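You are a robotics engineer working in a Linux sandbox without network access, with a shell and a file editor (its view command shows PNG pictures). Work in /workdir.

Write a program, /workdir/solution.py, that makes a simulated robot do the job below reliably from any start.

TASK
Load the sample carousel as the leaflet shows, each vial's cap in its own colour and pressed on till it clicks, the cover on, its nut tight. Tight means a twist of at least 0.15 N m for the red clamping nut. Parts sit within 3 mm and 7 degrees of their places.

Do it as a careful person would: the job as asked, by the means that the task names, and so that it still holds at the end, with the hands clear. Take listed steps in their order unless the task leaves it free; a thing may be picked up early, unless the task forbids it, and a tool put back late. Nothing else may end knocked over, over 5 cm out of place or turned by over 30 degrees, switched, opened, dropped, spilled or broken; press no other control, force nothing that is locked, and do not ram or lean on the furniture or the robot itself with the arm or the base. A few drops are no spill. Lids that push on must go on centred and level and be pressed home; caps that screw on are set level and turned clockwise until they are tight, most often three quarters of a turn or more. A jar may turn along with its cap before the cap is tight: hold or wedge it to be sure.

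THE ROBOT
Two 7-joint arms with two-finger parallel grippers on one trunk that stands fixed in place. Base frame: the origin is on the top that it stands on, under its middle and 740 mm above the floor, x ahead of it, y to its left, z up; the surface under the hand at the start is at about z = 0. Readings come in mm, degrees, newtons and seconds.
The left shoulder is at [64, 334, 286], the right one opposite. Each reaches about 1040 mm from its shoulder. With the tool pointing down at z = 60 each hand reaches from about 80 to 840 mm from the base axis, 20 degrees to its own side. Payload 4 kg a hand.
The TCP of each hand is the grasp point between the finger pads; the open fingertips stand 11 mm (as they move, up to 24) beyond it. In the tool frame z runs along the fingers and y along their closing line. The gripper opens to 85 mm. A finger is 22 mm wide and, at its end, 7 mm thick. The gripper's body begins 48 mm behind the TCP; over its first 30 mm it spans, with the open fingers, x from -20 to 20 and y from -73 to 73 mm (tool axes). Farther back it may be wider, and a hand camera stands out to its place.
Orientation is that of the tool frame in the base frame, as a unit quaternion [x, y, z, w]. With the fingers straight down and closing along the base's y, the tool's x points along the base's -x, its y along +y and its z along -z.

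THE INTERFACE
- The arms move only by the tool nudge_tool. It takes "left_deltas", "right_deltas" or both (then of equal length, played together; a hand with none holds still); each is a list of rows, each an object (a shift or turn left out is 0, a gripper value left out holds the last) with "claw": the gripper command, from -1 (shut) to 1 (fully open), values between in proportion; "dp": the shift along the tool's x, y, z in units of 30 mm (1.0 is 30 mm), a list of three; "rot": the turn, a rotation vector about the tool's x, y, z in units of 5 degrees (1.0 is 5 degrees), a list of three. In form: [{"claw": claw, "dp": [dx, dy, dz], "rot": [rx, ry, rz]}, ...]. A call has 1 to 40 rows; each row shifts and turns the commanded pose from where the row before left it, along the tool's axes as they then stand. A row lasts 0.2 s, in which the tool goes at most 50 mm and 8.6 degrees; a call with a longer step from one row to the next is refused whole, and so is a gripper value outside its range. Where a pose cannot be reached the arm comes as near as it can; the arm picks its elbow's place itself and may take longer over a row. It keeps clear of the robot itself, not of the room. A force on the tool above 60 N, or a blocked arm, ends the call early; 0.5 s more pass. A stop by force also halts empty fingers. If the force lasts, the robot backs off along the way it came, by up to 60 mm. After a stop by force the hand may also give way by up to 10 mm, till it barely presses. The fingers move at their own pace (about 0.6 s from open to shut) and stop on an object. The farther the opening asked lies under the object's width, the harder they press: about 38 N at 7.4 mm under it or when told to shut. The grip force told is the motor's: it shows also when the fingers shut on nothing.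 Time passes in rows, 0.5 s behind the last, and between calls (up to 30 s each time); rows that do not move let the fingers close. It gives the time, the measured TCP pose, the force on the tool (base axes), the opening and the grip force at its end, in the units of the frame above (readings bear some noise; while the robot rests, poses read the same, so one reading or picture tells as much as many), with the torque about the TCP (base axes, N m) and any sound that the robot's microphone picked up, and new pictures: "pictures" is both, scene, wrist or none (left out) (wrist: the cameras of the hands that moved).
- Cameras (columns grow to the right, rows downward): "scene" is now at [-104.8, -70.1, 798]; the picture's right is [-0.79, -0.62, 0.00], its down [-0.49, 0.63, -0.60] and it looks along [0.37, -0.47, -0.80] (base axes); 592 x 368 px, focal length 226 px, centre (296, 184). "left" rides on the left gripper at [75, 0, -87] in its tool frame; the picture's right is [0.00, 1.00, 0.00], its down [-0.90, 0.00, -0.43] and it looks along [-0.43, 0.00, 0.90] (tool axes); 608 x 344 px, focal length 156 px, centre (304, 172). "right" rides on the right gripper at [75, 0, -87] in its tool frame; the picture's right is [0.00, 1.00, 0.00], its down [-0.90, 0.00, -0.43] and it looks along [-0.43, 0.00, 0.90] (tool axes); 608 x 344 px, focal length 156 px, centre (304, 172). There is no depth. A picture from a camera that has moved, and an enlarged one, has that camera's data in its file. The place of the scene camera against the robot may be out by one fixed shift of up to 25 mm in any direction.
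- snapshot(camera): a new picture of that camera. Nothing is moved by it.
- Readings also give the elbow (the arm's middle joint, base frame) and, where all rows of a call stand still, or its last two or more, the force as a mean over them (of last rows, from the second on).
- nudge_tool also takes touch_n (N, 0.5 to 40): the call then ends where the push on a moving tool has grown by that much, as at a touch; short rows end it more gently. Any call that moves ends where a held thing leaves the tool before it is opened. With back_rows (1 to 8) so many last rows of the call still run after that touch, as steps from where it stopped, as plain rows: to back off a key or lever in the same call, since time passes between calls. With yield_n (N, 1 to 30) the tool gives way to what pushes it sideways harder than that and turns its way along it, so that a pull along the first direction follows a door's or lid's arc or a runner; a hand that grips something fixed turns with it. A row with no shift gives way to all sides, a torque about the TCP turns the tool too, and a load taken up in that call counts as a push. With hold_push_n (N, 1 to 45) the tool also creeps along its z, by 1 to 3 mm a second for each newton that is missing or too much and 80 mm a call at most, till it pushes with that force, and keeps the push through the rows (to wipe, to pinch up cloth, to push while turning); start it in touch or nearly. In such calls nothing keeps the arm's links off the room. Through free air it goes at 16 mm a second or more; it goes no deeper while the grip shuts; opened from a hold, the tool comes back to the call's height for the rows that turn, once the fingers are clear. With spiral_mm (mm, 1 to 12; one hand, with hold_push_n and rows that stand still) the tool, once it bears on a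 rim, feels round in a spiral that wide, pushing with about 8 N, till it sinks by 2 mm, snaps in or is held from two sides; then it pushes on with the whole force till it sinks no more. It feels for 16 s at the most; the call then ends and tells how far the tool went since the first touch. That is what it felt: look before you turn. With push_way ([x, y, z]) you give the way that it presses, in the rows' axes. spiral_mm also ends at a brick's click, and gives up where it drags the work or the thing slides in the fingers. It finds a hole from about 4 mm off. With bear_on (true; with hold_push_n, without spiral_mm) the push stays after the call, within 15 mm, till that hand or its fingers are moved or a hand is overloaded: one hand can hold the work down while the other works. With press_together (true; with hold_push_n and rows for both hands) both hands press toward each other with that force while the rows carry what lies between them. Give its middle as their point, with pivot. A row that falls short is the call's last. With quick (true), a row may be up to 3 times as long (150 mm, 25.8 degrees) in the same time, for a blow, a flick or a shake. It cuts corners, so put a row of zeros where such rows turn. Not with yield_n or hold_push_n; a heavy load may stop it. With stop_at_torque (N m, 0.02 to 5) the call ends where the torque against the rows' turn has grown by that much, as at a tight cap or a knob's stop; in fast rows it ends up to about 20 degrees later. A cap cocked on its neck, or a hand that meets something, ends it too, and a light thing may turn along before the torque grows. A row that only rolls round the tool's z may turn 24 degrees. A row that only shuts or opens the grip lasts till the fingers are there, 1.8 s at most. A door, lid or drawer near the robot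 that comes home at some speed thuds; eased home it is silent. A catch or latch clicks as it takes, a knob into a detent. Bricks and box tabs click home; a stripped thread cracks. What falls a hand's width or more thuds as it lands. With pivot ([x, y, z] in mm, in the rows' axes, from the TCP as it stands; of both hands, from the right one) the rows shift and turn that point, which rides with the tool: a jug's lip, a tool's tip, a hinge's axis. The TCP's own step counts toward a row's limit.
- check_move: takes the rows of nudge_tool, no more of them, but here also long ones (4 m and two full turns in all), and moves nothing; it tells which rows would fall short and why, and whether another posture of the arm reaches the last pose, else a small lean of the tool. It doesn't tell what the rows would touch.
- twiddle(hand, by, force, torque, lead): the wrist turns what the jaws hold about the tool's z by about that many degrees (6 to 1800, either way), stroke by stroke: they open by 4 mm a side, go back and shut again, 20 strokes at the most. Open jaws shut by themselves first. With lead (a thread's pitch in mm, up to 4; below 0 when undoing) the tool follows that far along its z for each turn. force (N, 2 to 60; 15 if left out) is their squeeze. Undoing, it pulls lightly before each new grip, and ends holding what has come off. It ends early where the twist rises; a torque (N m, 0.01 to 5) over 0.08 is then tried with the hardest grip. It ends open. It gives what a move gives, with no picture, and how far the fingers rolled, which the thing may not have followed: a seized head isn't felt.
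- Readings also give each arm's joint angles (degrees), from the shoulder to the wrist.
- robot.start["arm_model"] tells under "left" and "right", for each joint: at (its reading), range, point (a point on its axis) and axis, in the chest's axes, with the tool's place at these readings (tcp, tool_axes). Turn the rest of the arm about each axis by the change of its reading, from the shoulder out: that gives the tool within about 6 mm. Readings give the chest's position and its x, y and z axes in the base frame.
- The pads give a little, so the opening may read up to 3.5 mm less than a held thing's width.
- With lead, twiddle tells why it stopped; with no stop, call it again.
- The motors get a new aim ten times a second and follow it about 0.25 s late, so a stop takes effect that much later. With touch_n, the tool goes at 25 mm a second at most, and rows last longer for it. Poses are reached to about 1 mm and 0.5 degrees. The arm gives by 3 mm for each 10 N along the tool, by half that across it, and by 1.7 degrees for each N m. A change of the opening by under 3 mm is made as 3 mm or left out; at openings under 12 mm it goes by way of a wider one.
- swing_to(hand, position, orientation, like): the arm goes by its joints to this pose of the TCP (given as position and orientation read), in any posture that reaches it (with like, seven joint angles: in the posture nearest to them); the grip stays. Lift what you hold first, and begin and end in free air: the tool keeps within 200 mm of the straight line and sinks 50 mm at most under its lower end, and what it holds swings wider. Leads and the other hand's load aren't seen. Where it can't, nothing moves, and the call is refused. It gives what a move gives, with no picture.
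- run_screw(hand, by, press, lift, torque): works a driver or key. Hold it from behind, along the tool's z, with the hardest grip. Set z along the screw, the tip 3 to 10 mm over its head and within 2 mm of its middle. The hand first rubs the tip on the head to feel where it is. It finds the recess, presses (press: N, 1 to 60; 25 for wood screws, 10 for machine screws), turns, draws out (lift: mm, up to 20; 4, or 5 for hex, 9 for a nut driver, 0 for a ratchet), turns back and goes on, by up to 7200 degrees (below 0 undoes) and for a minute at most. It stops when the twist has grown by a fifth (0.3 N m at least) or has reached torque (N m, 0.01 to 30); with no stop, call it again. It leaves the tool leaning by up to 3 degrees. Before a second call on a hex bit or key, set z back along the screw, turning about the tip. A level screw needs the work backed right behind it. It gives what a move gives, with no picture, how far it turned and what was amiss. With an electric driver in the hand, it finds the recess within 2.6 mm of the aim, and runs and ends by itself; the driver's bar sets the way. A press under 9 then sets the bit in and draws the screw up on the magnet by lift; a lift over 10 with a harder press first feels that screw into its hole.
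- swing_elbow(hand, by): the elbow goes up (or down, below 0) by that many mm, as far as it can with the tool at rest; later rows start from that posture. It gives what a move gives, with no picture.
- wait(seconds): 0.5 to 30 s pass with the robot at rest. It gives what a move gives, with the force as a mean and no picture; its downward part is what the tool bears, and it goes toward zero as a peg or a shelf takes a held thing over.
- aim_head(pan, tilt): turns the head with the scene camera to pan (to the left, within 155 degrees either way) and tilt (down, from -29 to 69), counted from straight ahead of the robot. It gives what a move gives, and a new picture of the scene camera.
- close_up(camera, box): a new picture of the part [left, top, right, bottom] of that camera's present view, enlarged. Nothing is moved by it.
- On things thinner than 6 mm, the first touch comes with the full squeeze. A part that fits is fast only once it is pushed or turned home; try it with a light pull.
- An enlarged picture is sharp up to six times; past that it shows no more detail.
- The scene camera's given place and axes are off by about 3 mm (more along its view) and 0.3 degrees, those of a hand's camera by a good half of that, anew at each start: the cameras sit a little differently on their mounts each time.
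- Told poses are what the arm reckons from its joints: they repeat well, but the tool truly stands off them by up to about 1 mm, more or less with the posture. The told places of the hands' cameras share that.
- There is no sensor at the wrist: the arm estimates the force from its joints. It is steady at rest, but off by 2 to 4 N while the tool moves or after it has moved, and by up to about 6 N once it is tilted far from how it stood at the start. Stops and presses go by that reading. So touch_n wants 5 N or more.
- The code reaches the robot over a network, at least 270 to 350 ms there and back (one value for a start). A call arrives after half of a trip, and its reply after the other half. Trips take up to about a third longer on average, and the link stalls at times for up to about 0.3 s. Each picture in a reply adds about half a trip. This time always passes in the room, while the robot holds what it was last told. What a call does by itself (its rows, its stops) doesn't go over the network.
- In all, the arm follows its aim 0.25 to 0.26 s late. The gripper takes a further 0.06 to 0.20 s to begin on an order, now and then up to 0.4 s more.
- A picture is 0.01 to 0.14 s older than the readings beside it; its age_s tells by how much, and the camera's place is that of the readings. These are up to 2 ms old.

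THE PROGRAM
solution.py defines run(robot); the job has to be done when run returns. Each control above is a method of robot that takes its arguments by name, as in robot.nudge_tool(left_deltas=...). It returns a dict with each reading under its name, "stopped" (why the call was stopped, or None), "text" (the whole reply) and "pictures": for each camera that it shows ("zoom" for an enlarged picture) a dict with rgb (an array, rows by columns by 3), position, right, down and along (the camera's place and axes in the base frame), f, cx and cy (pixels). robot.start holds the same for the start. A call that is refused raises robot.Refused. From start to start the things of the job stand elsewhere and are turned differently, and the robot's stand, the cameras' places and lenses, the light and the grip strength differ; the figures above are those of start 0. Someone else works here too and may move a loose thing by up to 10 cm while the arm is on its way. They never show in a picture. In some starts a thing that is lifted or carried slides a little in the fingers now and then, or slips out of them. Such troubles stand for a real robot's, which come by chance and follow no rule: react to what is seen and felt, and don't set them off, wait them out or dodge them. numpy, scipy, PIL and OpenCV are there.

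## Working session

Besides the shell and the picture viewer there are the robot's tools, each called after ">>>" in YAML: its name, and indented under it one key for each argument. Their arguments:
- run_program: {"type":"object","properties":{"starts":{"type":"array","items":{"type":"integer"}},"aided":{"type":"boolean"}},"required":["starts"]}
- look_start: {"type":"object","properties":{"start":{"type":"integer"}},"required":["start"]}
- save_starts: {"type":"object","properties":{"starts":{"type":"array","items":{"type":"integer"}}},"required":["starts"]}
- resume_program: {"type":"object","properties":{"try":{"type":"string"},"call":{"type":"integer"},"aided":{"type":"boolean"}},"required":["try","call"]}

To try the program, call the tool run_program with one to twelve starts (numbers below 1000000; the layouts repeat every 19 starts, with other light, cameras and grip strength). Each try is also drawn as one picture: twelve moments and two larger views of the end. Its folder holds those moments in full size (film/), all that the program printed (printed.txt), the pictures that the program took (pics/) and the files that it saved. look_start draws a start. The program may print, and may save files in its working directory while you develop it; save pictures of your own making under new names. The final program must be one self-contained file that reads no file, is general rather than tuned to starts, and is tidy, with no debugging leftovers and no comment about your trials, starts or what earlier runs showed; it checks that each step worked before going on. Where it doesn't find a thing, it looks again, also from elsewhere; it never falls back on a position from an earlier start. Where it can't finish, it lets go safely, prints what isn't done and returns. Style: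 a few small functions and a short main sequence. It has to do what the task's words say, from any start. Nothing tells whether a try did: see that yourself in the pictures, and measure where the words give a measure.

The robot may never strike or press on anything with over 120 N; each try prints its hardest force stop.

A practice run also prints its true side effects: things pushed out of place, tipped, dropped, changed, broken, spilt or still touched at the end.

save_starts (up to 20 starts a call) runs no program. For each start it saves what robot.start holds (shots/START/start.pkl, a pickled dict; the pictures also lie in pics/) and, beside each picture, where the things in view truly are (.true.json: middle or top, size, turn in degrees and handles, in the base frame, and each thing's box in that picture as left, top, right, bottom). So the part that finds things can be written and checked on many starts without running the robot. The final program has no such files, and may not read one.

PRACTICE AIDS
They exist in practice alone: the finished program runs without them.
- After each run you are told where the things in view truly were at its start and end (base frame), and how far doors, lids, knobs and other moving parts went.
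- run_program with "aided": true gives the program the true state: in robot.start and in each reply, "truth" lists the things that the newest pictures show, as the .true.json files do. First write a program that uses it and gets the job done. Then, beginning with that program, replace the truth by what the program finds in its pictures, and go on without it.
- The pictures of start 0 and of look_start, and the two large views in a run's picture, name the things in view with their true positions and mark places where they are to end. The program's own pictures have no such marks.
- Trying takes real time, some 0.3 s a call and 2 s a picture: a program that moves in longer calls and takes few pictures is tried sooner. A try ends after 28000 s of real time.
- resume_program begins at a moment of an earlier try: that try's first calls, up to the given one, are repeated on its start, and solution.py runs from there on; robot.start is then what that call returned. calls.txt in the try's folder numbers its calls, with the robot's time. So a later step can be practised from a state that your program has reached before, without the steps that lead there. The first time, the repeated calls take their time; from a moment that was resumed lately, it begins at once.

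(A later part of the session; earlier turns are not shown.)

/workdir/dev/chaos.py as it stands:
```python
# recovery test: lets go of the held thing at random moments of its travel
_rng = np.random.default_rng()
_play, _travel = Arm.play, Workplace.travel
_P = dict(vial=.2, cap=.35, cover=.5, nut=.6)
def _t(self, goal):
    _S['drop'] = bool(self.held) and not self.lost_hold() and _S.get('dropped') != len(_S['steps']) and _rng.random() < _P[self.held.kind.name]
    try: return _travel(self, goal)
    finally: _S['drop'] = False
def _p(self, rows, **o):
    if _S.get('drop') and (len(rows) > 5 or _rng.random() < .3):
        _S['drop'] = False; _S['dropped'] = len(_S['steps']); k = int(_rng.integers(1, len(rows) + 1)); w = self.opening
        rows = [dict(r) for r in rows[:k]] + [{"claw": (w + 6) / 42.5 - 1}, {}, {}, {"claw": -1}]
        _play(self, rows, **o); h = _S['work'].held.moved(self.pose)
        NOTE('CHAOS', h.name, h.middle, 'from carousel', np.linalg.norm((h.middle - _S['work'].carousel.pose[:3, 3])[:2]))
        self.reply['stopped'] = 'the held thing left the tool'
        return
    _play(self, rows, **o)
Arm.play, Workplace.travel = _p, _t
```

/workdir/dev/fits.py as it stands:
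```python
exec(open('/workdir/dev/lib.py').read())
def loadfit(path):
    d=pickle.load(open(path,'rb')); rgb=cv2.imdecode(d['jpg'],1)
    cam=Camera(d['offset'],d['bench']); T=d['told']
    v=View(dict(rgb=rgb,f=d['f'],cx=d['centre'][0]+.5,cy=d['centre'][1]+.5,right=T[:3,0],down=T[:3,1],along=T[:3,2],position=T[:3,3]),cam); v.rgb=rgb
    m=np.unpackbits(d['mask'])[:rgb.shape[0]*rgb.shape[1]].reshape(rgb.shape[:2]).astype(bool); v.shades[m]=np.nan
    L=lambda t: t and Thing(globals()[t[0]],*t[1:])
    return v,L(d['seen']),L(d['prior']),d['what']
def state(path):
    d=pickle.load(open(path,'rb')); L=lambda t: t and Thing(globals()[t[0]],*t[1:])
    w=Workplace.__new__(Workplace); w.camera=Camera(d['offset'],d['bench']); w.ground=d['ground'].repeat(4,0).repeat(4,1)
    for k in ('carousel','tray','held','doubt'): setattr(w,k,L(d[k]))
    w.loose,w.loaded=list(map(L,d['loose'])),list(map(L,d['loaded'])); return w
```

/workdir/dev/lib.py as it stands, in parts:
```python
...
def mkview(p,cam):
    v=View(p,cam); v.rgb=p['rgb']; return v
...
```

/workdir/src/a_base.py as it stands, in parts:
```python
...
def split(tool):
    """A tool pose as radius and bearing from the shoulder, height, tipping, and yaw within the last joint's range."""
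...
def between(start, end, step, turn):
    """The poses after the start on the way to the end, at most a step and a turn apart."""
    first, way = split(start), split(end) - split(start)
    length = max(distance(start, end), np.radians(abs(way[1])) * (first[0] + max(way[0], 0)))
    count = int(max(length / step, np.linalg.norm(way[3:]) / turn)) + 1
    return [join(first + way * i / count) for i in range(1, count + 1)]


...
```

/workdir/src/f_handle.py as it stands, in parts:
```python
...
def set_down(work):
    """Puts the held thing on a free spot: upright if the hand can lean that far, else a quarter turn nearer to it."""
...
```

```bash
cd /workdir
grep -B9 -A1 "arm.*held thing left" runs/031_start4/log.txt runs/031_start8/log.txt runs/025_start62/log.txt | cut -c6-200
```

```text
031_start4/log.txt-122s c53 examine (309.4 -449.8 0.0) [[orange cap (327.0 -543.3 8.8) 17.25 0.98] [green cap (311.8 -484.2 12.0) 0.00 0.98] [blue cap (333.2 -432.2 12.0) 0.00 0.96] [blue cap (25
031_start4/log.txt-122s c53 ===== load_vial 0
031_start4/log.txt-122s c53 choose 0.01 5 (330.3 -14.8 -230.1 -0.1 0.2 0.0 92.8) 0
031_start4/log.txt-133s c57 hover white vial (377.2 -419.6 29.4) 0.20 0.70 (-0.8 -0.9 -0.0)
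031_start4/log.txt-136s c59 gripped 22.00 41.20 (0.6 -0.3 -0.2)
031_start4/log.txt-138s c61 in hand white vial 0.69 (-1.4 0.0 26.5) (-1.1 0.0 0.2) -0.08
031_start4/log.txt-138s c61 choose 0.25 5 (522.7 -25.7 -228.5 0.0 0.1 0.0 144.0) 0
031_start4/log.txt-140s c64    arm (-47.7 37.5 -38.1 91.7 25.7 59.8 -45.4) elbow 622.00  thud None
031_start4/log.txt-144s c64 CHAOS white vial (497.5 -524.4 130.1) from carousel 98.89
031_start4/log.txt:144s c64 TROUBLE the arm was stopped on its way: the held thing left the tool
031_start4/log.txt-144s c64 ===== load_vial 0

031_start4/log.txt-457s c229 track 0.93 (-0.4 0.0) 0.04
031_start4/log.txt-457s c230 in place blue vial 0.69 (0.1 -0.2 -0.0) 0.50
031_start4/log.txt-457s c230 ===== load_vial 3
031_start4/log.txt-457s c230 choose 0.00 5 (302.7 7.3 -236.0 0.0 -0.0 -0.0 180.0) 0
031_start4/log.txt-466s c235 hover orange vial (358.2 -296.4 23.5) 0.00 0.83 (-0.0 -0.3 -0.0)
031_start4/log.txt-470s c237 gripped 22.00 41.70 (0.8 0.8 0.5)
031_start4/log.txt-472s c239 in hand orange vial 0.78 (-0.9 0.0 27.2) (-0.0 0.0 0.2) 0.85
031_start4/log.txt-472s c239 choose 0.34 4 (601.0 -31.0 -227.7 0.7 0.4 0.0 300.0) 0
031_start4/log.txt-476s c241 CHAOS orange vial (358.0 -296.2 67.2) from carousel 363.56
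031_start4/log.txt:476s c241 TROUBLE the arm was stopped on its way: the held thing left the tool
031_start4/log.txt-476s c241 ===== load_vial 3

031_start4/log.txt-749s c385 in place orange vial 0.72 (-0.0 0.1 -0.0) 0.41
031_start4/log.txt-749s c385 ===== cap_vial 0
031_start4/log.txt-749s c385 choose 0.81 3 (352.2 -29.7 -252.5 0.0 -0.0 -0.0 210.0) 0
031_start4/log.txt-759s c390 hover white cap (364.0 -509.3 12.0) 0.00 0.98 (0.1 0.4 0.0)
031_start4/log.txt-764s c392 gripped 24.80 41.80 (0.4 0.2 -0.5)
031_start4/log.txt-766s c394 in hand white cap 0.89 (-0.5 0.0 20.9) (-0.0 0.0 -0.1) -0.21
031_start4/log.txt-766s c394 choose 0.26 3 (521.8 -25.7 -214.1 0.1 0.2 0.0 150.0) 0
031_start4/log.txt-768s c397    arm (-71.8 51.3 -74.7 105.5 54.0 68.5 -13.7) elbow 554.00  thud None
031_start4/log.txt-771s c397 CHAOS white cap (424.2 -531.2 112.8) from carousel 157.03
031_start4/log.txt:771s c397 TROUBLE the arm was stopped on its way: the held thing left the tool
031_start4/log.txt-771s c397 ===== cap_vial 0

031_start4/log.txt-1428s c669 examine (377.3 -382.2 -0.0) [[orange cap (312.9 -336.3 6.0) 0.00 0.97] [blue cap (333.2 -432.2 12.0) 0.00 0.88] [orange cap (292.4 -389.2 6.0) 0.00 0.87]]
031_start4/log.txt-1443s c675 examine (445.4 -449.9 -0.0) []
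031_start4/log.txt-1456s c681 examine (377.7 -517.9 0.0) [[green cap (311.4 -483.8 12.0) 0.00 0.97] [orange cap (326.4 -542.7 8.1) 18.27 0.97] [blue cap (332.4 -431.7 12.0) 0.00 0.95] [white cap 
031_start4/log.txt-1475s c687 examine (309.6 -450.2 0.0) [[green cap (312.0 -484.1 12.0) 0.00 0.99] [orange cap (327.1 -543.2 8.8) 17.51 0.97] [blue cap (253.0 -425.7 6.0) 0.00 0.97] [blue cap (3
031_start4/log.txt-1475s c687 choose 12.71 5 (460.6 -31.6 -257.9 36.8 -20.2 -0.0 61.3) 0
031_start4/log.txt-1487s c691 hover white cap (455.0 -567.8 6.0) 180.00 0.94 (-0.2 -1.0 0.0)
031_start4/log.txt-1494s c693 gripped 24.40 42.10 (-0.1 -0.3 -0.7)
031_start4/log.txt-1496s c695 in hand white cap 0.88 (6.6 0.0 23.3) (-0.1 0.0 0.6) 140.79
031_start4/log.txt-1496s c695 choose 0.99 5 (377.6 -49.4 -259.0 31.0 -37.0 -0.0 220.0) 0
031_start4/log.txt:1499s c698    arm (-122.0 93.7 -92.8 105.6 50.8 68.4 63.6) elbow 264.90  None stopped in row 22 (right hand): the held thing left the tool; the commanded pose is now the measur
031_start4/log.txt:1504s c698 TROUBLE the arm was stopped on its way: stopped in row 22 (right hand): the held thing left the tool; the commanded pose is now the measured one
031_start4/log.txt-1504s c698 ===== cap_vial 0

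031_start4/log.txt-1690s c793 in hand white cap 0.93 (-0.9 0.1 21.3) (0.2 0.0 0.1) -1.05
031_start4/log.txt-1692s c794 press None snap 44.81 [-1.80 2.10 25.00]
031_start4/log.txt-1696s c798 in place white cap 0.93 (-0.9 -0.4 1.2) 0.34
031_start4/log.txt-1696s c798 ===== cap_vial 1
031_start4/log.txt-1696s c798 choose 1.75 4 (291.1 -19.4 -249.5 0.0 -0.0 -0.0 225.0) 0
031_start4/log.txt-1706s c803 hover blue cap (332.6 -431.8 12.0) 0.00 0.93 (0.5 -0.2 0.0)
031_start4/log.txt-1711s c805 gripped 25.20 42.00 (-0.7 0.5 -0.8)
031_start4/log.txt-1712s c807 in hand blue cap 0.92 (0.3 0.0 23.8) (0.2 0.0 0.1) -0.38
031_start4/log.txt-1712s c807 choose 0.31 3 (528.9 -29.9 -211.2 0.1 0.4 0.0 168.0) 0
031_start4/log.txt:1714s c810    arm (-69.4 56.2 -80.3 103.7 57.8 74.5 -13.0) elbow 525.00  None stopped in row 7 (right hand): the held thing left the tool; the commanded pose is now the measure
031_start4/log.txt:1716s c810 TROUBLE the arm was stopped on its way: stopped in row 7 (right hand): the held thing left the tool; the commanded pose is now the measured one
031_start4/log.txt-1716s c810 ===== cap_vial 1

031_start4/log.txt-1875s c883 press None snap 45.38 [-2.00 1.30 20.70]
031_start4/log.txt-1879s c887 in place blue cap 0.98 (-0.4 -0.1 0.2) 0.71
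031_start4/log.txt-1879s c887 ===== cap_vial 2
031_start4/log.txt-1879s c887 choose 12.56 5 (400.8 -28.1 -249.7 -27.5 17.9 0.0 247.1) 0
031_start4/log.txt-1887s c892 hover blue cap (407.0 -528.3 13.0) 168.93 1.00 (-0.6 -0.4 0.0)
031_start4/log.txt-1892s c894 gripped 25.20 42.20 (-0.1 -0.6 0.2)
031_start4/log.txt-1893s c896 in hand blue cap 0.84 (7.3 0.0 22.5) (-0.9 0.0 -0.3) 139.57
031_start4/log.txt-1893s c896 choose 1.08 5 (362.4 -52.5 -258.9 30.8 -36.7 -0.0 220.0) 0
031_start4/log.txt-1899s c899 CHAOS blue cap (390.2 -547.5 73.9) from carousel 184.05
031_start4/log.txt:1899s c899 TROUBLE the arm was stopped on its way: the held thing left the tool
031_start4/log.txt-1899s c899 ===== cap_vial 2

031_start4/log.txt-2158s c1041 in place orange cap 0.97 (-0.0 -0.1 0.7) 0.49
031_start4/log.txt-2158s c1041 ===== cap_vial 4
031_start4/log.txt-2158s c1041 choose 0.81 5 (294.6 -30.5 -252.5 0.0 -0.0 -0.0 210.0) 0
031_start4/log.txt-2166s c1046 hover green cap (311.9 -484.3 12.0) 0.00 0.90 (-0.0 0.6 -0.0)
031_start4/log.txt-2171s c1048 gripped 24.80 41.20 (0.6 0.5 -0.8)
031_start4/log.txt-2172s c1050 in hand green cap 0.89 (-1.1 0.0 20.7) (-0.2 0.0 -0.0) -0.29
031_start4/log.txt-2172s c1050 choose 0.49 3 (622.1 -27.9 -214.2 0.0 -0.2 -0.0 0.0) 0
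031_start4/log.txt-2174s c1053    arm (-68.7 47.9 -65.7 100.9 48.2 64.7 -76.2) elbow 571.90  thud None
031_start4/log.txt-2179s c1053 CHAOS green cap (441.4 -549.2 112.7) from carousel 134.56
031_start4/log.txt:2179s c1053 TROUBLE the arm was stopped on its way: the held thing left the tool
031_start4/log.txt-2179s c1053 ===== cap_vial 4

031_start4/log.txt-2483s c1232 search nut (569.2 -593.3) 0.47 (377.6 -450.2) 0.79
031_start4/log.txt-2496s c1238 inspect nut (765.1 -820.1 6.0) 0.00 0.95
031_start4/log.txt-2496s c1238 choose 2.58 5 (854.4 -34.5 -251.6 -15.0 -26.0 0.0 150.0) 0
031_start4/log.txt-2502s c1242 hover nut (765.1 -820.1 14.0) 0.00 0.83 (-1.5 0.1 0.0)
031_start4/log.txt-2507s c1244 gripped 32.00 41.10 (-0.6 -0.2 -0.5)
031_start4/log.txt-2509s c1246 in hand nut 0.78 (-5.4 0.0 17.2) (1.5 0.0 -1.8) 30.53
031_start4/log.txt-2509s c1246 choose 0.16 5 (570.2 -26.5 -163.4 -29.9 -6.3 0.0 102.0) 0
031_start4/log.txt-2511s c1249    arm (-48.5 61.3 -49.9 67.5 71.4 54.8 -63.0) elbow 492.00  thud None
031_start4/log.txt-2514s c1249 CHAOS nut (687.8 -716.6 97.7) from carousel 171.04
031_start4/log.txt:2514s c1249 TROUBLE the arm was stopped on its way: the held thing left the tool
031_start4/log.txt-2514s c1249 ===== fit_nut

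031_start8/log.txt-302s c173 in place green vial 0.74 (0.0 -0.1 0.0) 0.11
031_start8/log.txt-302s c173 ===== load_vial 5
031_start8/log.txt-302s c173 choose 0.00 5 (391.0 -12.4 -230.0 0.1 0.2 0.0 171.1) 0
031_start8/log.txt-312s c178 hover orange vial (439.8 -418.9 29.5) 0.22 0.49 (1.5 0.2 0.0)
031_start8/log.txt-316s c180 gripped 21.60 29.70 (-1.4 0.4 0.7)
031_start8/log.txt-318s c182 in hand orange vial 0.78 (0.8 -0.0 27.2) (-0.8 -0.0 0.0) 0.58
031_start8/log.txt-318s c182 choose 0.39 5 (583.1 -33.4 -227.8 -0.2 0.5 0.0 24.0) 0
031_start8/log.txt-320s c185    arm (-49.8 40.8 -43.4 88.5 30.1 63.3 -86.9) elbow 606.90  thud None
031_start8/log.txt-324s c185 CHAOS orange vial (509.6 -532.1 130.4) from carousel 119.49
031_start8/log.txt:324s c185 TROUBLE the arm was stopped on its way: the held thing left the tool
031_start8/log.txt-324s c185 ===== load_vial 5

031_start8/log.txt-810s c416 track 0.90 (-0.0 -0.1) 0.07
031_start8/log.txt-810s c417 in place orange vial 0.75 (0.1 0.2 -0.0) 0.48
031_start8/log.txt-810s c417 ===== cap_vial 0
031_start8/log.txt-810s c417 choose 1.75 4 (349.4 -25.5 -249.5 0.0 -0.0 -0.0 225.0) 0
031_start8/log.txt-822s c422 hover white cap (373.4 -485.4 12.0) 0.00 0.97 (0.2 0.2 0.0)
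031_start8/log.txt-826s c424 gripped 25.20 29.40 (-0.4 0.1 -1.4)
031_start8/log.txt-828s c426 in hand white cap 0.92 (1.3 0.0 22.8) (1.1 0.0 -0.3) -0.71
031_start8/log.txt-828s c426 choose 0.24 3 (486.1 -34.3 -212.3 0.6 0.5 0.0 132.0) 0
031_start8/log.txt-834s c429 CHAOS white cap (441.9 -575.4 112.4) from carousel 90.60
031_start8/log.txt:834s c429 TROUBLE the arm was stopped on its way: the held thing left the tool
031_start8/log.txt-834s c429 ===== cap_vial 0

031_start8/log.txt-1112s c559 press None snap 44.26 [-3.10 1.30 20.00]
031_start8/log.txt-1116s c563 in place white cap 0.93 (-1.2 -0.1 2.9) 0.71
031_start8/log.txt-1116s c563 ===== cap_vial 1
031_start8/log.txt-1116s c563 choose 1.71 5 (207.5 -28.4 -257.9 6.0 10.4 0.0 150.0) 0
031_start8/log.txt-1124s c568 hover blue cap (240.9 -433.9 6.0) 0.00 1.00 (0.2 -0.2 0.0)
031_start8/log.txt-1129s c570 gripped 24.80 29.60 (-0.4 -0.8 0.6)
031_start8/log.txt-1130s c572 in hand blue cap 0.95 (5.3 -0.0 21.8) (0.2 -0.0 -0.3) -12.42
031_start8/log.txt-1130s c572 choose 0.54 3 (491.7 -39.0 -212.6 -5.0 11.3 0.0 204.0) 0
031_start8/log.txt-1133s c574 CHAOS blue cap (240.5 -434.9 49.4) from carousel 331.54
031_start8/log.txt:1133s c574 TROUBLE the arm was stopped on its way: the held thing left the tool
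031_start8/log.txt-1133s c574 ===== cap_vial 1

031_start8/log.txt-1374s c730 in hand orange cap 0.91 (0.2 -0.0 21.1) (-0.7 -0.0 0.1) -6.36
031_start8/log.txt-1376s c731 press None snap 44.17 [-3.70 1.00 19.10]
031_start8/log.txt-1380s c735 in place orange cap 0.94 (0.3 -0.7 0.5) 1.16
031_start8/log.txt-1380s c735 ===== cap_vial 4
031_start8/log.txt-1380s c735 choose 0.81 5 (294.4 -30.6 -252.5 0.0 -0.0 -0.0 225.0) 0
031_start8/log.txt-1388s c740 hover green cap (311.4 -485.0 12.0) 0.00 0.92 (0.1 -0.3 0.0)
031_start8/log.txt-1392s c742 gripped 25.20 29.50 (-1.0 -0.5 -0.3)
031_start8/log.txt-1394s c744 in hand green cap 0.92 (1.9 -0.1 21.1) (0.8 -0.1 -0.1) -0.42
031_start8/log.txt-1394s c744 choose 0.48 3 (588.4 -37.3 -213.9 -0.1 -0.4 0.0 -12.0) 0
031_start8/log.txt:1396s c747    arm (-80.8 56.8 -81.7 124.2 65.1 66.2 -18.2) elbow 520.70  None stopped in row 4 (right hand): the held thing left the tool; the commanded pose is now the measure
031_start8/log.txt:1397s c747 TROUBLE the arm was stopped on its way: stopped in row 4 (right hand): the held thing left the tool; the commanded pose is now the measured one
031_start8/log.txt-1397s c747 ===== cap_vial 4

031_start8/log.txt-1659s c910 hover nut (721.5 -864.9 17.1) 0.76 0.85 (-0.5 0.8 -0.0)
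031_start8/log.txt-1659s c911    arm (-46.8 87.5 -84.3 24.2 94.5 68.1 -25.3) elbow 309.90  None None
031_start8/log.txt-1662s c912    arm (-46.8 87.5 -84.3 24.3 94.6 68.1 -25.3) elbow 310.90  None None
031_start8/log.txt-1664s c912 gripped 31.70 30.10 (-0.0 0.0 -0.3)
031_start8/log.txt-1664s c913    arm (-46.5 86.1 -87.4 23.5 96.5 70.6 -24.4) elbow 320.90  None None
031_start8/log.txt-1665s c914 in hand nut 0.87 (0.9 0.0 19.1) (0.6 0.0 0.2) 29.32
031_start8/log.txt-1665s c914 choose 0.12 5 (530.8 -35.2 -164.8 -29.3 0.0 0.0 90.0) 0
031_start8/log.txt-1667s c917    arm (-60.6 72.3 -83.7 78.6 97.1 88.8 -90.4) elbow 420.00  thud None
031_start8/log.txt-1671s c917 CHAOS nut (582.4 -730.3 117.1) from carousel 120.42
031_start8/log.txt:1671s c917 TROUBLE the arm was stopped on its way: the held thing left the tool
031_start8/log.txt-1671s c917 ===== fit_nut

025_start62/log.txt-282s c150 gripped 21.60 38.50 (0.4 -0.1 -0.4)
025_start62/log.txt-284s c152 in hand green vial 0.75 (-10.0 0.0 19.0) (-1.8 0.0 1.8) 96.64
025_start62/log.txt-284s c152 choose 0.42 5 (489.8 -10.3 -254.9 -5.8 -3.3 0.0 120.0) 0
025_start62/log.txt-294s c156 set down 90 0 True (0.0 0.3 -2.1)
025_start62/log.txt-297s c158 choose 4.93 5 (495.7 -11.1 -255.3 20.8 11.9 0.0 119.7) 0
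025_start62/log.txt-303s c163 hover green vial (536.1 -415.8 11.1) 90.00 0.85 (0.3 -1.2 -0.0)
025_start62/log.txt-308s c165 gripped 21.60 39.20 (-0.2 0.1 -0.2)
025_start62/log.txt-309s c167 in hand green vial 0.89 (-7.1 0.0 25.2) (0.1 0.0 0.8) 65.41
025_start62/log.txt-309s c167 choose 5.69 5 (580.7 -17.0 -245.6 -22.4 -61.5 0.0 160.0) 0
025_start62/log.txt:312s c170    arm (-35.2 52.6 -28.2 73.7 5.9 73.0 -47.9) elbow 543.80  None stopped in row 1 (right hand): the held thing left the tool; the commanded pose is now the measured 
025_start62/log.txt:314s c170 TROUBLE the arm was stopped on its way: stopped in row 1 (right hand): the held thing left the tool; the commanded pose is now the measured one
025_start62/log.txt-314s c170 ===== load_vial 4
```

```bash
cd /workdir && sed -n '/^1082s/,$p' runs/031_start9/log.txt | cut -c1-200 | head -24; echo; sed -n '/^446s/,$p' runs/031_start0/log.txt | grep -v -e track -e above | cut -c1-220 | head -120 | awk 'NR<32 || NR>75'
```

```text
1082s c598 CHAOS green cap (325.2 -539.5 68.2) from carousel 195.18
1082s c598 TROUBLE the arm was stopped on its way: the held thing left the tool
1082s c598 ===== cap_vial 4
1125s c621 search cap (511.4 -598.0) 0.99 (376.2 -449.9) 0.78
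1139s c627 examine (325.2 -539.5 0.0) [[orange cap (342.1 -515.7 12.0) 0.00 0.98] [green cap (271.4 -584.6 6.0) 180.00 0.83]]
1154s c633 examine (376.3 -382.0 -0.0) [[orange cap (311.1 -422.7 12.0) 0.00 0.96]]
1154s c633 choose 12.71 5 (338.2 -49.4 -257.9 30.6 28.8 0.0 133.2) 0
1160s c637 hover green cap (271.4 -584.6 6.0) 180.00 1.00 (-0.2 0.7 0.0)
1165s c639 gripped 24.80 28.70 (0.1 0.3 -0.0)
1166s c641 in hand green cap 0.83 (7.6 -0.0 23.1) (-0.1 -0.0 0.3) 139.88
1166s c641 choose 1.04 5 (362.4 -52.4 -258.9 30.8 -36.7 -0.0 220.0) 0
1170s c644 TROUBLE row 2 steps farther than a row can; nothing moved
1170s c644 ===== cap_vial 4
1170s c644 choose 0.92 5 (362.4 -52.4 -258.9 30.8 -36.7 -0.0 220.0) 0
1170s c646 TROUBLE row 3 steps farther than a row can; nothing moved
1170s c646 ===== cap_vial 4
1170s c646 choose 1.08 5 (362.4 -52.4 -258.9 30.8 -36.7 -0.0 220.0) 0
1170s c648 TROUBLE row 3 steps farther than a row can; nothing moved
1170s c648 ===== cap_vial 4
1170s c648 choose 1.21 5 (362.4 -52.4 -258.9 30.8 -36.7 -0.0 220.0) 0
1170s c650 TROUBLE row 3 steps farther than a row can; nothing moved
1170s c650 ===== cap_vial 4
1170s c650 choose 1.10 5 (362.4 -52.4 -258.9 30.8 -36.7 -0.0 220.0) 0
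1170s c652 TROUBLE row 3 steps farther than a row can; nothing moved

446s c214 CHAOS orange vial (450.8 -644.6 130.9) from carousel 51.74
446s c214 TROUBLE the arm was stopped on its way: the held thing left the tool
446s c214 ===== load_vial 3
489s c236 search vial (501.4 -630.3) 0.65 (378.5 -448.6) 0.68
503s c242 examine (450.8 -644.6 0.0) []
523s c248 examine (378.6 -380.7 0.0) [[blue cap (326.1 -345.5 6.0) 0.00 0.89] [orange vial (439.8 -417.5 29.5) 0.13 0.73] [orange vial (345.2 -387.3 29.5) 0.24 0.73]]
537s c254 examine (446.4 -448.6 0.0) [[orange cap (404.3 -515.0 12.0) 0.00 0.94] [green vial (471.2 -448.7 29.5) 0.08 0.75] [white cap (373.7 -483.6 12.0) 0.00 0.70] [orange vial (440.2 -417.6 29.5) 0.17 0.69]]
549s c260 examine (378.5 -516.5 -0.0) [[orange cap (311.3 -538.8 6.0) 0.00 0.98] [green cap (371.4 -552.4 12.0) 0.00 0.96] [orange cap (404.8 -514.9 12.0) 0.00 0.96] [white cap (373.6 -483.7 12.0) 0.00 0.76]]
569s c266 examine (310.6 -448.5 0.0) [[orange cap (300.3 -442.0 12.0) 0.00 0.98] [orange cap (312.0 -538.5 6.0) 0.00 0.95] [blue cap (259.0 -479.8 6.0) 0.00 0.91] [orange vial (345.9 -387.5 29.5) 0.07 0.73] [white cap (3
588s c272 examine (312.0 -538.0 0.0) [[green cap (372.1 -552.4 12.0) 0.00 0.98] [orange cap (311.9 -538.6 6.0) 0.00 0.98] [orange cap (300.4 -441.6 12.0) 0.00 0.98] [orange cap (405.3 -515.1 12.0) 0.00 0.96] [blue cap (2
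606s c278 examine (322.0 -336.0 0.0) [[blue cap (327.0 -345.6 6.0) 0.00 0.95] [orange vial (345.9 -387.3 29.5) 0.31 0.71]]
624s c284 examine (255.0 -481.0 0.0) [[orange cap (312.0 -538.9 6.0) 0.00 0.97] [orange cap (300.6 -442.1 12.0) 0.00 0.96] [blue cap (259.2 -480.0 6.0) 0.00 0.96]]
638s c290 examine (548.5 -448.6 0.0) [[green vial (471.7 -448.3 29.5) 0.37 0.70]]
650s c296 examine (498.7 -328.4 0.0) []
664s c303 examine (378.5 -278.6 0.0) [[blue cap (326.8 -345.5 6.0) 0.00 0.95]]
685s c309 examine (258.3 -328.4 0.0) [[blue cap (326.8 -346.1 6.0) 0.00 0.95]]
700s c315 examine (378.5 -618.6 0.0) [[green cap (372.4 -552.2 12.0) 0.00 0.97]]
713s c321 examine (498.7 -568.8 0.0) []
713s c322    arm (39.8 22.9 -69.0 125.1 28.4 50.0 -61.9) elbow 675.90 reach None None
723s c323    arm (39.4 23.3 -70.1 125.3 29.0 50.2 -63.0) elbow 675.10 reach None None
744s c329 examine (0.0 -280.0 0.0) []
744s c329 choose 0.00 5 (292.6 -10.3 -230.0 -0.0 -0.1 0.0 163.3) 0
752s c333 hover orange vial (345.9 -387.5 29.5) 0.07 0.52 (1.3 -0.6 0.0)
756s c335 gripped 21.60 37.50 (-0.8 -0.2 0.1)
757s c337 in hand orange vial 0.77 (-0.5 0.0 26.8) (-1.2 0.0 0.2) 1.00
757s c337 choose 0.41 5 (500.0 -38.1 -228.2 0.7 -0.7 -0.0 228.0) 0
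767s c343 in hand orange vial 0.69 (-0.3 0.0 26.6) (0.2 -0.0 -0.2) 1.12
772s c347 lower vial True (-1.3 -6.5 24.2) 31.54 
774s c350 in hand orange vial 0.79 (-4.8 -0.0 20.5) (-4.5 -0.0 -6.1) -27.57
774s c351 choose 6.62 5 (426.0 -45.9 -246.5 17.7 21.1 0.0 140.0) 0
785s c355 set down 0 0 True (-0.1 -0.2 -0.6)
944s c477 ===== load_vial 3
944s c477 choose 6.37 5 (583.2 -20.1 -237.1 -1.5 -4.0 0.0 160.0) 0
952s c481 set down 0 0 True (0.0 -0.4 -18.6)
952s c481 TROUBLE the orange vial has not come down on the bench
952s c481 ===== load_vial 3
952s c481 choose 6.38 5 (614.1 -21.4 -237.1 -1.5 -4.0 0.0 160.0) 0
960s c485 set down 0 0 True (-0.2 0.0 -18.5)
960s c485 TROUBLE the orange vial has not come down on the bench
960s c485 ===== load_vial 3
960s c485 choose 6.39 5 (645.4 -22.6 -237.1 -1.5 -4.0 0.0 160.0) 0
968s c489 set down 0 0 True (0.6 -0.4 -18.4)
968s c489 TROUBLE the orange vial has not come down on the bench
968s c489 ===== load_vial 3
968s c489 choose 6.29 5 (645.4 -22.6 -237.1 -1.5 -4.0 0.0 160.0) 0
976s c493 set down 0 0 True (-0.3 0.1 -18.5)
976s c493 TROUBLE the orange vial has not come down on the bench
976s c493 choose 6.47 5 (655.0 -24.6 -237.1 -1.5 -4.0 0.0 160.0) 0
984s c497 set down 0 0 True (1.1 0.1 -18.5)
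986s c498 END
```

```bash
cd /workdir && sed -n '/^1020s/,/^1112s/p' runs/031_start8/log.txt | cut -c1-150 | head -5; awk '$2=="c505",$2=="c552"' runs/031_start8/log.txt | cut -c1-150 | head -3;  awk '{c=substr($2,2)+0} c>=508 && c<=552' runs/031_start8/log.txt | cut -c1-150; echo; awk '{c=substr($2,2)+0} c>=1372 && c<=1400' runs/031_start4/log.txt | cut -c1-150; cat runs/031_start0/pics/$(ls runs/031_start0/pics | grep json | sed -n 60p); ls runs/031_start0/pics | grep png | sed -n 55,75p | tr '\n' ' '
```

```text
1024s c508 choose 12.71 5 (453.4 -46.8 -257.9 42.0 0.5 0.0 90.6) 0
1032s c513 hover white cap (368.1 -655.9 6.0) 180.00 0.90 (-0.6 -0.7 0.0)
1039s c515 gripped 25.20 30.40 (0.5 -0.4 -0.2)
1040s c517 in hand white cap 0.96 (6.8 -0.0 23.9) (-0.1 -0.0 0.8) 138.93
1040s c517 choose 1.22 5 (362.4 -52.4 -259.0 30.9 -36.9 -0.0 220.0) 0
1043s c520    arm (-122.3 107.0 -108.5 106.3 61.1 85.0 54.6) elbow 168.20  None None
1048s c521    arm (-125.1 108.3 -97.3 105.3 63.2 78.0 62.8) elbow 160.10  None stopped in row 3 (right hand): the force on the tool changed by as much
1052s c521 set down 90 4.30 True (0.6 0.4 -3.6)
1052s c522    arm (-125.0 108.0 -97.2 105.4 63.3 78.0 62.5) elbow 161.80  None None
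1053s c523    arm (-124.3 104.4 -99.4 106.1 60.1 78.0 60.3) elbow 186.90  None None
1054s c523 choose 7.94 5 (362.7 -47.2 -257.4 -30.8 36.8 0.0 39.9) 0
1054s c525    arm (-123.6 101.3 -102.7 106.2 56.9 79.2 58.0) elbow 210.20  None None
1064s c528 hover white cap (296.7 -607.6 12.5) 90.00 0.80 (0.1 -0.2 0.0)
1069s c530 gripped 24.80 30.30 (-0.5 -0.5 -0.2)
1070s c532 in hand white cap 0.96 (-4.9 0.0 17.8) (0.5 0.0 -0.1) -39.01
1070s c532 choose 6.58 5 (359.1 -46.9 -257.6 33.9 19.6 0.0 120.0) 0
1081s c536 set down 0 11.66 True (-0.5 -0.2 -3.0)
1084s c538 choose 0.81 5 (344.2 -46.4 -258.5 0.0 -0.0 -0.0 135.0) 0
1090s c543 hover white cap (295.5 -584.1 6.0) 0.00 1.00 (-0.2 -0.9 0.0)
1095s c545 gripped 25.20 30.00 (-0.0 -0.0 -1.2)
1096s c547 in hand white cap 0.97 (0.0 0.0 20.2) (0.0 0.0 -0.1) -0.83
1096s c547 choose 0.33 3 (487.0 -34.3 -214.9 0.8 0.3 0.0 108.0) 0
1101s c551 track 0.95 (0.3 -0.1) -0.08

2750s c1373 inspect nut (612.9 -572.8 82.7) 178.35 0.93
2750s c1373 choose 11.93 4 (601.5 -23.9 -190.7 31.1 -25.8 -0.0 49.6) 0
2758s c1377 hover nut (612.7 -572.9 74.7) 178.35 0.70 (-0.1 0.7 0.0)
2762s c1379 gripped 31.60 42.30 (-0.6 0.7 0.2)
2764s c1381 in hand nut 0.68 (6.9 0.1 20.7) (-0.9 0.1 0.0) 144.05
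2764s c1381 choose 1.34 5 (411.4 -48.9 -259.4 30.8 -36.7 -0.0 220.0) 0
2766s c1384    arm (-113.6 108.4 -112.3 100.4 65.6 86.6 52.2) elbow 159.10  None None
2772s c1385    arm (-116.7 109.4 -101.1 99.7 66.5 78.7 60.1) elbow 152.00  None stopped in row 3 (right hand): the force on the tool changed by as muc
2776s c1385 set down 90 2.83 True (1.0 1.0 -2.1)
2776s c1386    arm (-116.7 109.4 -101.1 99.6 66.4 78.8 60.2) elbow 152.00  None None
2777s c1387    arm (-116.3 106.0 -102.9 100.3 63.4 79.1 58.1) elbow 176.00  None None
2778s c1387 choose 7.61 4 (413.5 -44.1 -258.6 -30.8 36.9 0.0 39.8) 0
2778s c1389    arm (-115.6 103.0 -105.9 100.5 60.7 80.3 55.6) elbow 197.00  None None
2788s c1392 hover nut (345.0 -631.0 15.6) 90.00 0.64 (-1.7 -1.6 0.0)
2794s c1394 gripped 31.60 41.40 (-0.2 -0.3 -0.2)
2795s c1396 in hand nut 0.59 (0.1 0.0 17.3) (0.2 0.0 0.0) -38.50
2795s c1396 choose 1.24 5 (578.0 -27.8 -167.4 38.5 -0.0 -0.0 90.0) 0
2802s c1400 track 0.95 (-1.0 0.6) -0.00
{"position": [180.6, -490.1, 255.1], "right": [0.9842, -0.1771, -0.0014], "down": [-0.1592, -0.8877, 0.432], "along": [-0.0778, -0.4249, -0.9018], "f": 372.2, "cx": 46.0, "cy": 332.1, "age_s": 0.028}146_zoom.png 148_zoom.png 150_zoom.png 153_zoom.png 155_zoom.png 157_zoom.png 160_zoom.png 162_zoom.png 164_zoom.png 169_zoom.png 173_zoom.png 178_zoom.png 180_zoom.png 181_zoom.png 187_zoom.png 188_zoom.png 194_zoom.png 198_zoom.png 202_zoom.png 204_zoom.png 205_zoom.png 
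```

```bash
cd /workdir && cat >> dev/fits.py <<'E'
def pics_of(run):
    """call number -> picture dict"""
    import os
    calls=[int(l.split()[0]) for l in open(f'/workdir/runs/{run}/calls.txt') if l.split()[-1] in('close_up','snapshot')]
    fs=sorted((f for f in glob.glob(f'/workdir/runs/{run}/pics/*.png') if not os.path.basename(f).startswith('000')),key=lambda f:int(os.path.basename(f).split('_')[0]))
    def load(f):
        d=json.load(open(f[:-3]+'json')); d['rgb']=cv2.imread(f)[...,::-1].copy(); return d
    return {c:(lambda f=f: load(f)) for c,f in zip(calls,fs)}
def examined(run,call,statecall):
    """the state and the three views of the examine that ended at this call"""
    w=state(f'/workdir/runs/{run}/state{statecall:04d}.pkl'); P=pics_of(run)
    return w,[mkview(P[c](),w.camera) for c in sorted(c for c in P if c<=call)[-3:]]
E
grep -h "examine" runs/031_start2/log.txt | sed -n '/^[56][0-9][0-9]s/p' | cut -c1-60 | head -4;  grep "white cap" runs/031_start2/log.txt | grep examine | sed 's/\[\[.*\[white/[white/' | cut -c1-110; grep -h "examine" runs/031_start7/log.txt | sed -n '/^[6][0-9][0-9]s/p' | cut -c1-60 | head -2; grep -h "examine" runs/031_start12/log.txt | sed -n '/^[7][0-9][0-9]s/p' | cut -c1-60 | head -2; grep "green cap" runs/031_start12/log.txt | grep examine | sed 's/\[\[.*\[green cap/[green cap/' | cut -c1-110; ls runs/031_start{2,7,12}/state0[2-4]*
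```

```text
589s c317 examine (479.9 -540.3 0.0) []
603s c323 examine (377.5 -381.6 -0.0) [[blue cap (345.1 -299
619s c329 examine (445.5 -449.3 -0.0) []
632s c335 examine (377.8 -517.4 0.0) [[orange cap (372.1 -55
87s c41 examine (445.4 -449.4 0.0) [white cap (374.3 -484.2 12.0) 0.00 0.72] [orange vial (440.6 -417.9 29.5) 
100s c47 examine (377.6 -517.3 0.0) [white cap (373.9 -484.2 12.0) 0.00 0.76] [blue vial (405.9 -450.6 36.2) 9
122s c53 examine (309.7 -449.5 -0.0) [white cap (374.2 -484.2 12.0) 0.00 0.73] [blue vial (408.2 -450.4 29.4) 
443s c242 examine (445.5 -449.4 -0.0) [[white cap (374.2 -483.9 12.0) 0.00 0.74]]
456s c248 examine (377.8 -517.4 0.0) [white cap (373.9 -483.9 12.0) 0.00 0.76]]
476s c254 examine (309.7 -449.7 0.0) [white cap (374.4 -484.2 12.0) 0.00 0.74]]
1179s c551 examine (547.6 -449.5 0.0) [[white cap (489.3 -502.7 10.0) 149.04 0.52]]
1865s c821 examine (547.7 -449.6 -0.0) [[white cap (489.4 -502.4 10.4) 148.98 0.51]]
624s c341 examine (495.5 -632.0 0.0) []
640s c347 examine (378.1 -382.9 -0.0) [[blue cap (342.7 -453
736s c418 examine (519.4 -582.0 0.0) []
752s c424 examine (377.1 -381.9 -0.0) []
97s c47 examine (377.2 -517.8 0.0) [green cap (311.5 -484.4 12.0) 0.00 0.96] [orange cap (405.0 -515.5 12.0) 0
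118s c53 examine (309.3 -449.9 -0.0) [green cap (311.5 -484.5 12.0) 0.00 0.98] [orange vial (273.1 -380.4 23.5
240s c111 examine (377.1 -517.8 0.0) [green cap (311.5 -484.3 12.0) 0.00 0.96] [white cap (373.6 -484.3 12.0) 
261s c117 examine (309.1 -450.0 0.0) [green cap (311.4 -484.4 12.0) 0.00 0.99] [blue cap (342.7 -453.2 12.0) 0
1574s c859 examine (497.4 -570.1 0.0) [[green cap (535.9 -574.0 38.2) 92.60 0.52]]
2061s c1060 examine (497.3 -570.0 0.0) [[green cap (535.7 -574.4 38.5) 94.44 0.50]]
2303s c1160 examine (497.4 -570.3 0.0) [[green cap (535.5 -574.3 38.4) 94.32 0.51]]
runs/031_start12/state0208.pkl
runs/031_start12/state0231.pkl
runs/031_start12/state0254.pkl
runs/031_start12/state0277.pkl
runs/031_start12/state0302.pkl
runs/031_start12/state0327.pkl
runs/031_start12/state0352.pkl
runs/031_start12/state0377.pkl
runs/031_start12/state0389.pkl
runs/031_start2/state0202.pkl
runs/031_start2/state0276.pkl
runs/031_start2/state0288.pkl
runs/031_start2/state0487.pkl
runs/031_start7/state0202.pkl
runs/031_start7/state0225.pkl
runs/031_start7/state0248.pkl
runs/031_start7/state0301.pkl
runs/031_start7/state0313.pkl
```

```bash
cd /workdir; ls; wc -l src/*.py
```

```text
__pycache__
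dev
pics
runs
shots
solution.py
src
start0
  217 src/a_base.py
  258 src/b_see.py
  152 src/c_find.py
   87 src/d_room.py
  213 src/e_look.py
  237 src/f_handle.py
  219 src/g_job.py
 1383 total
```

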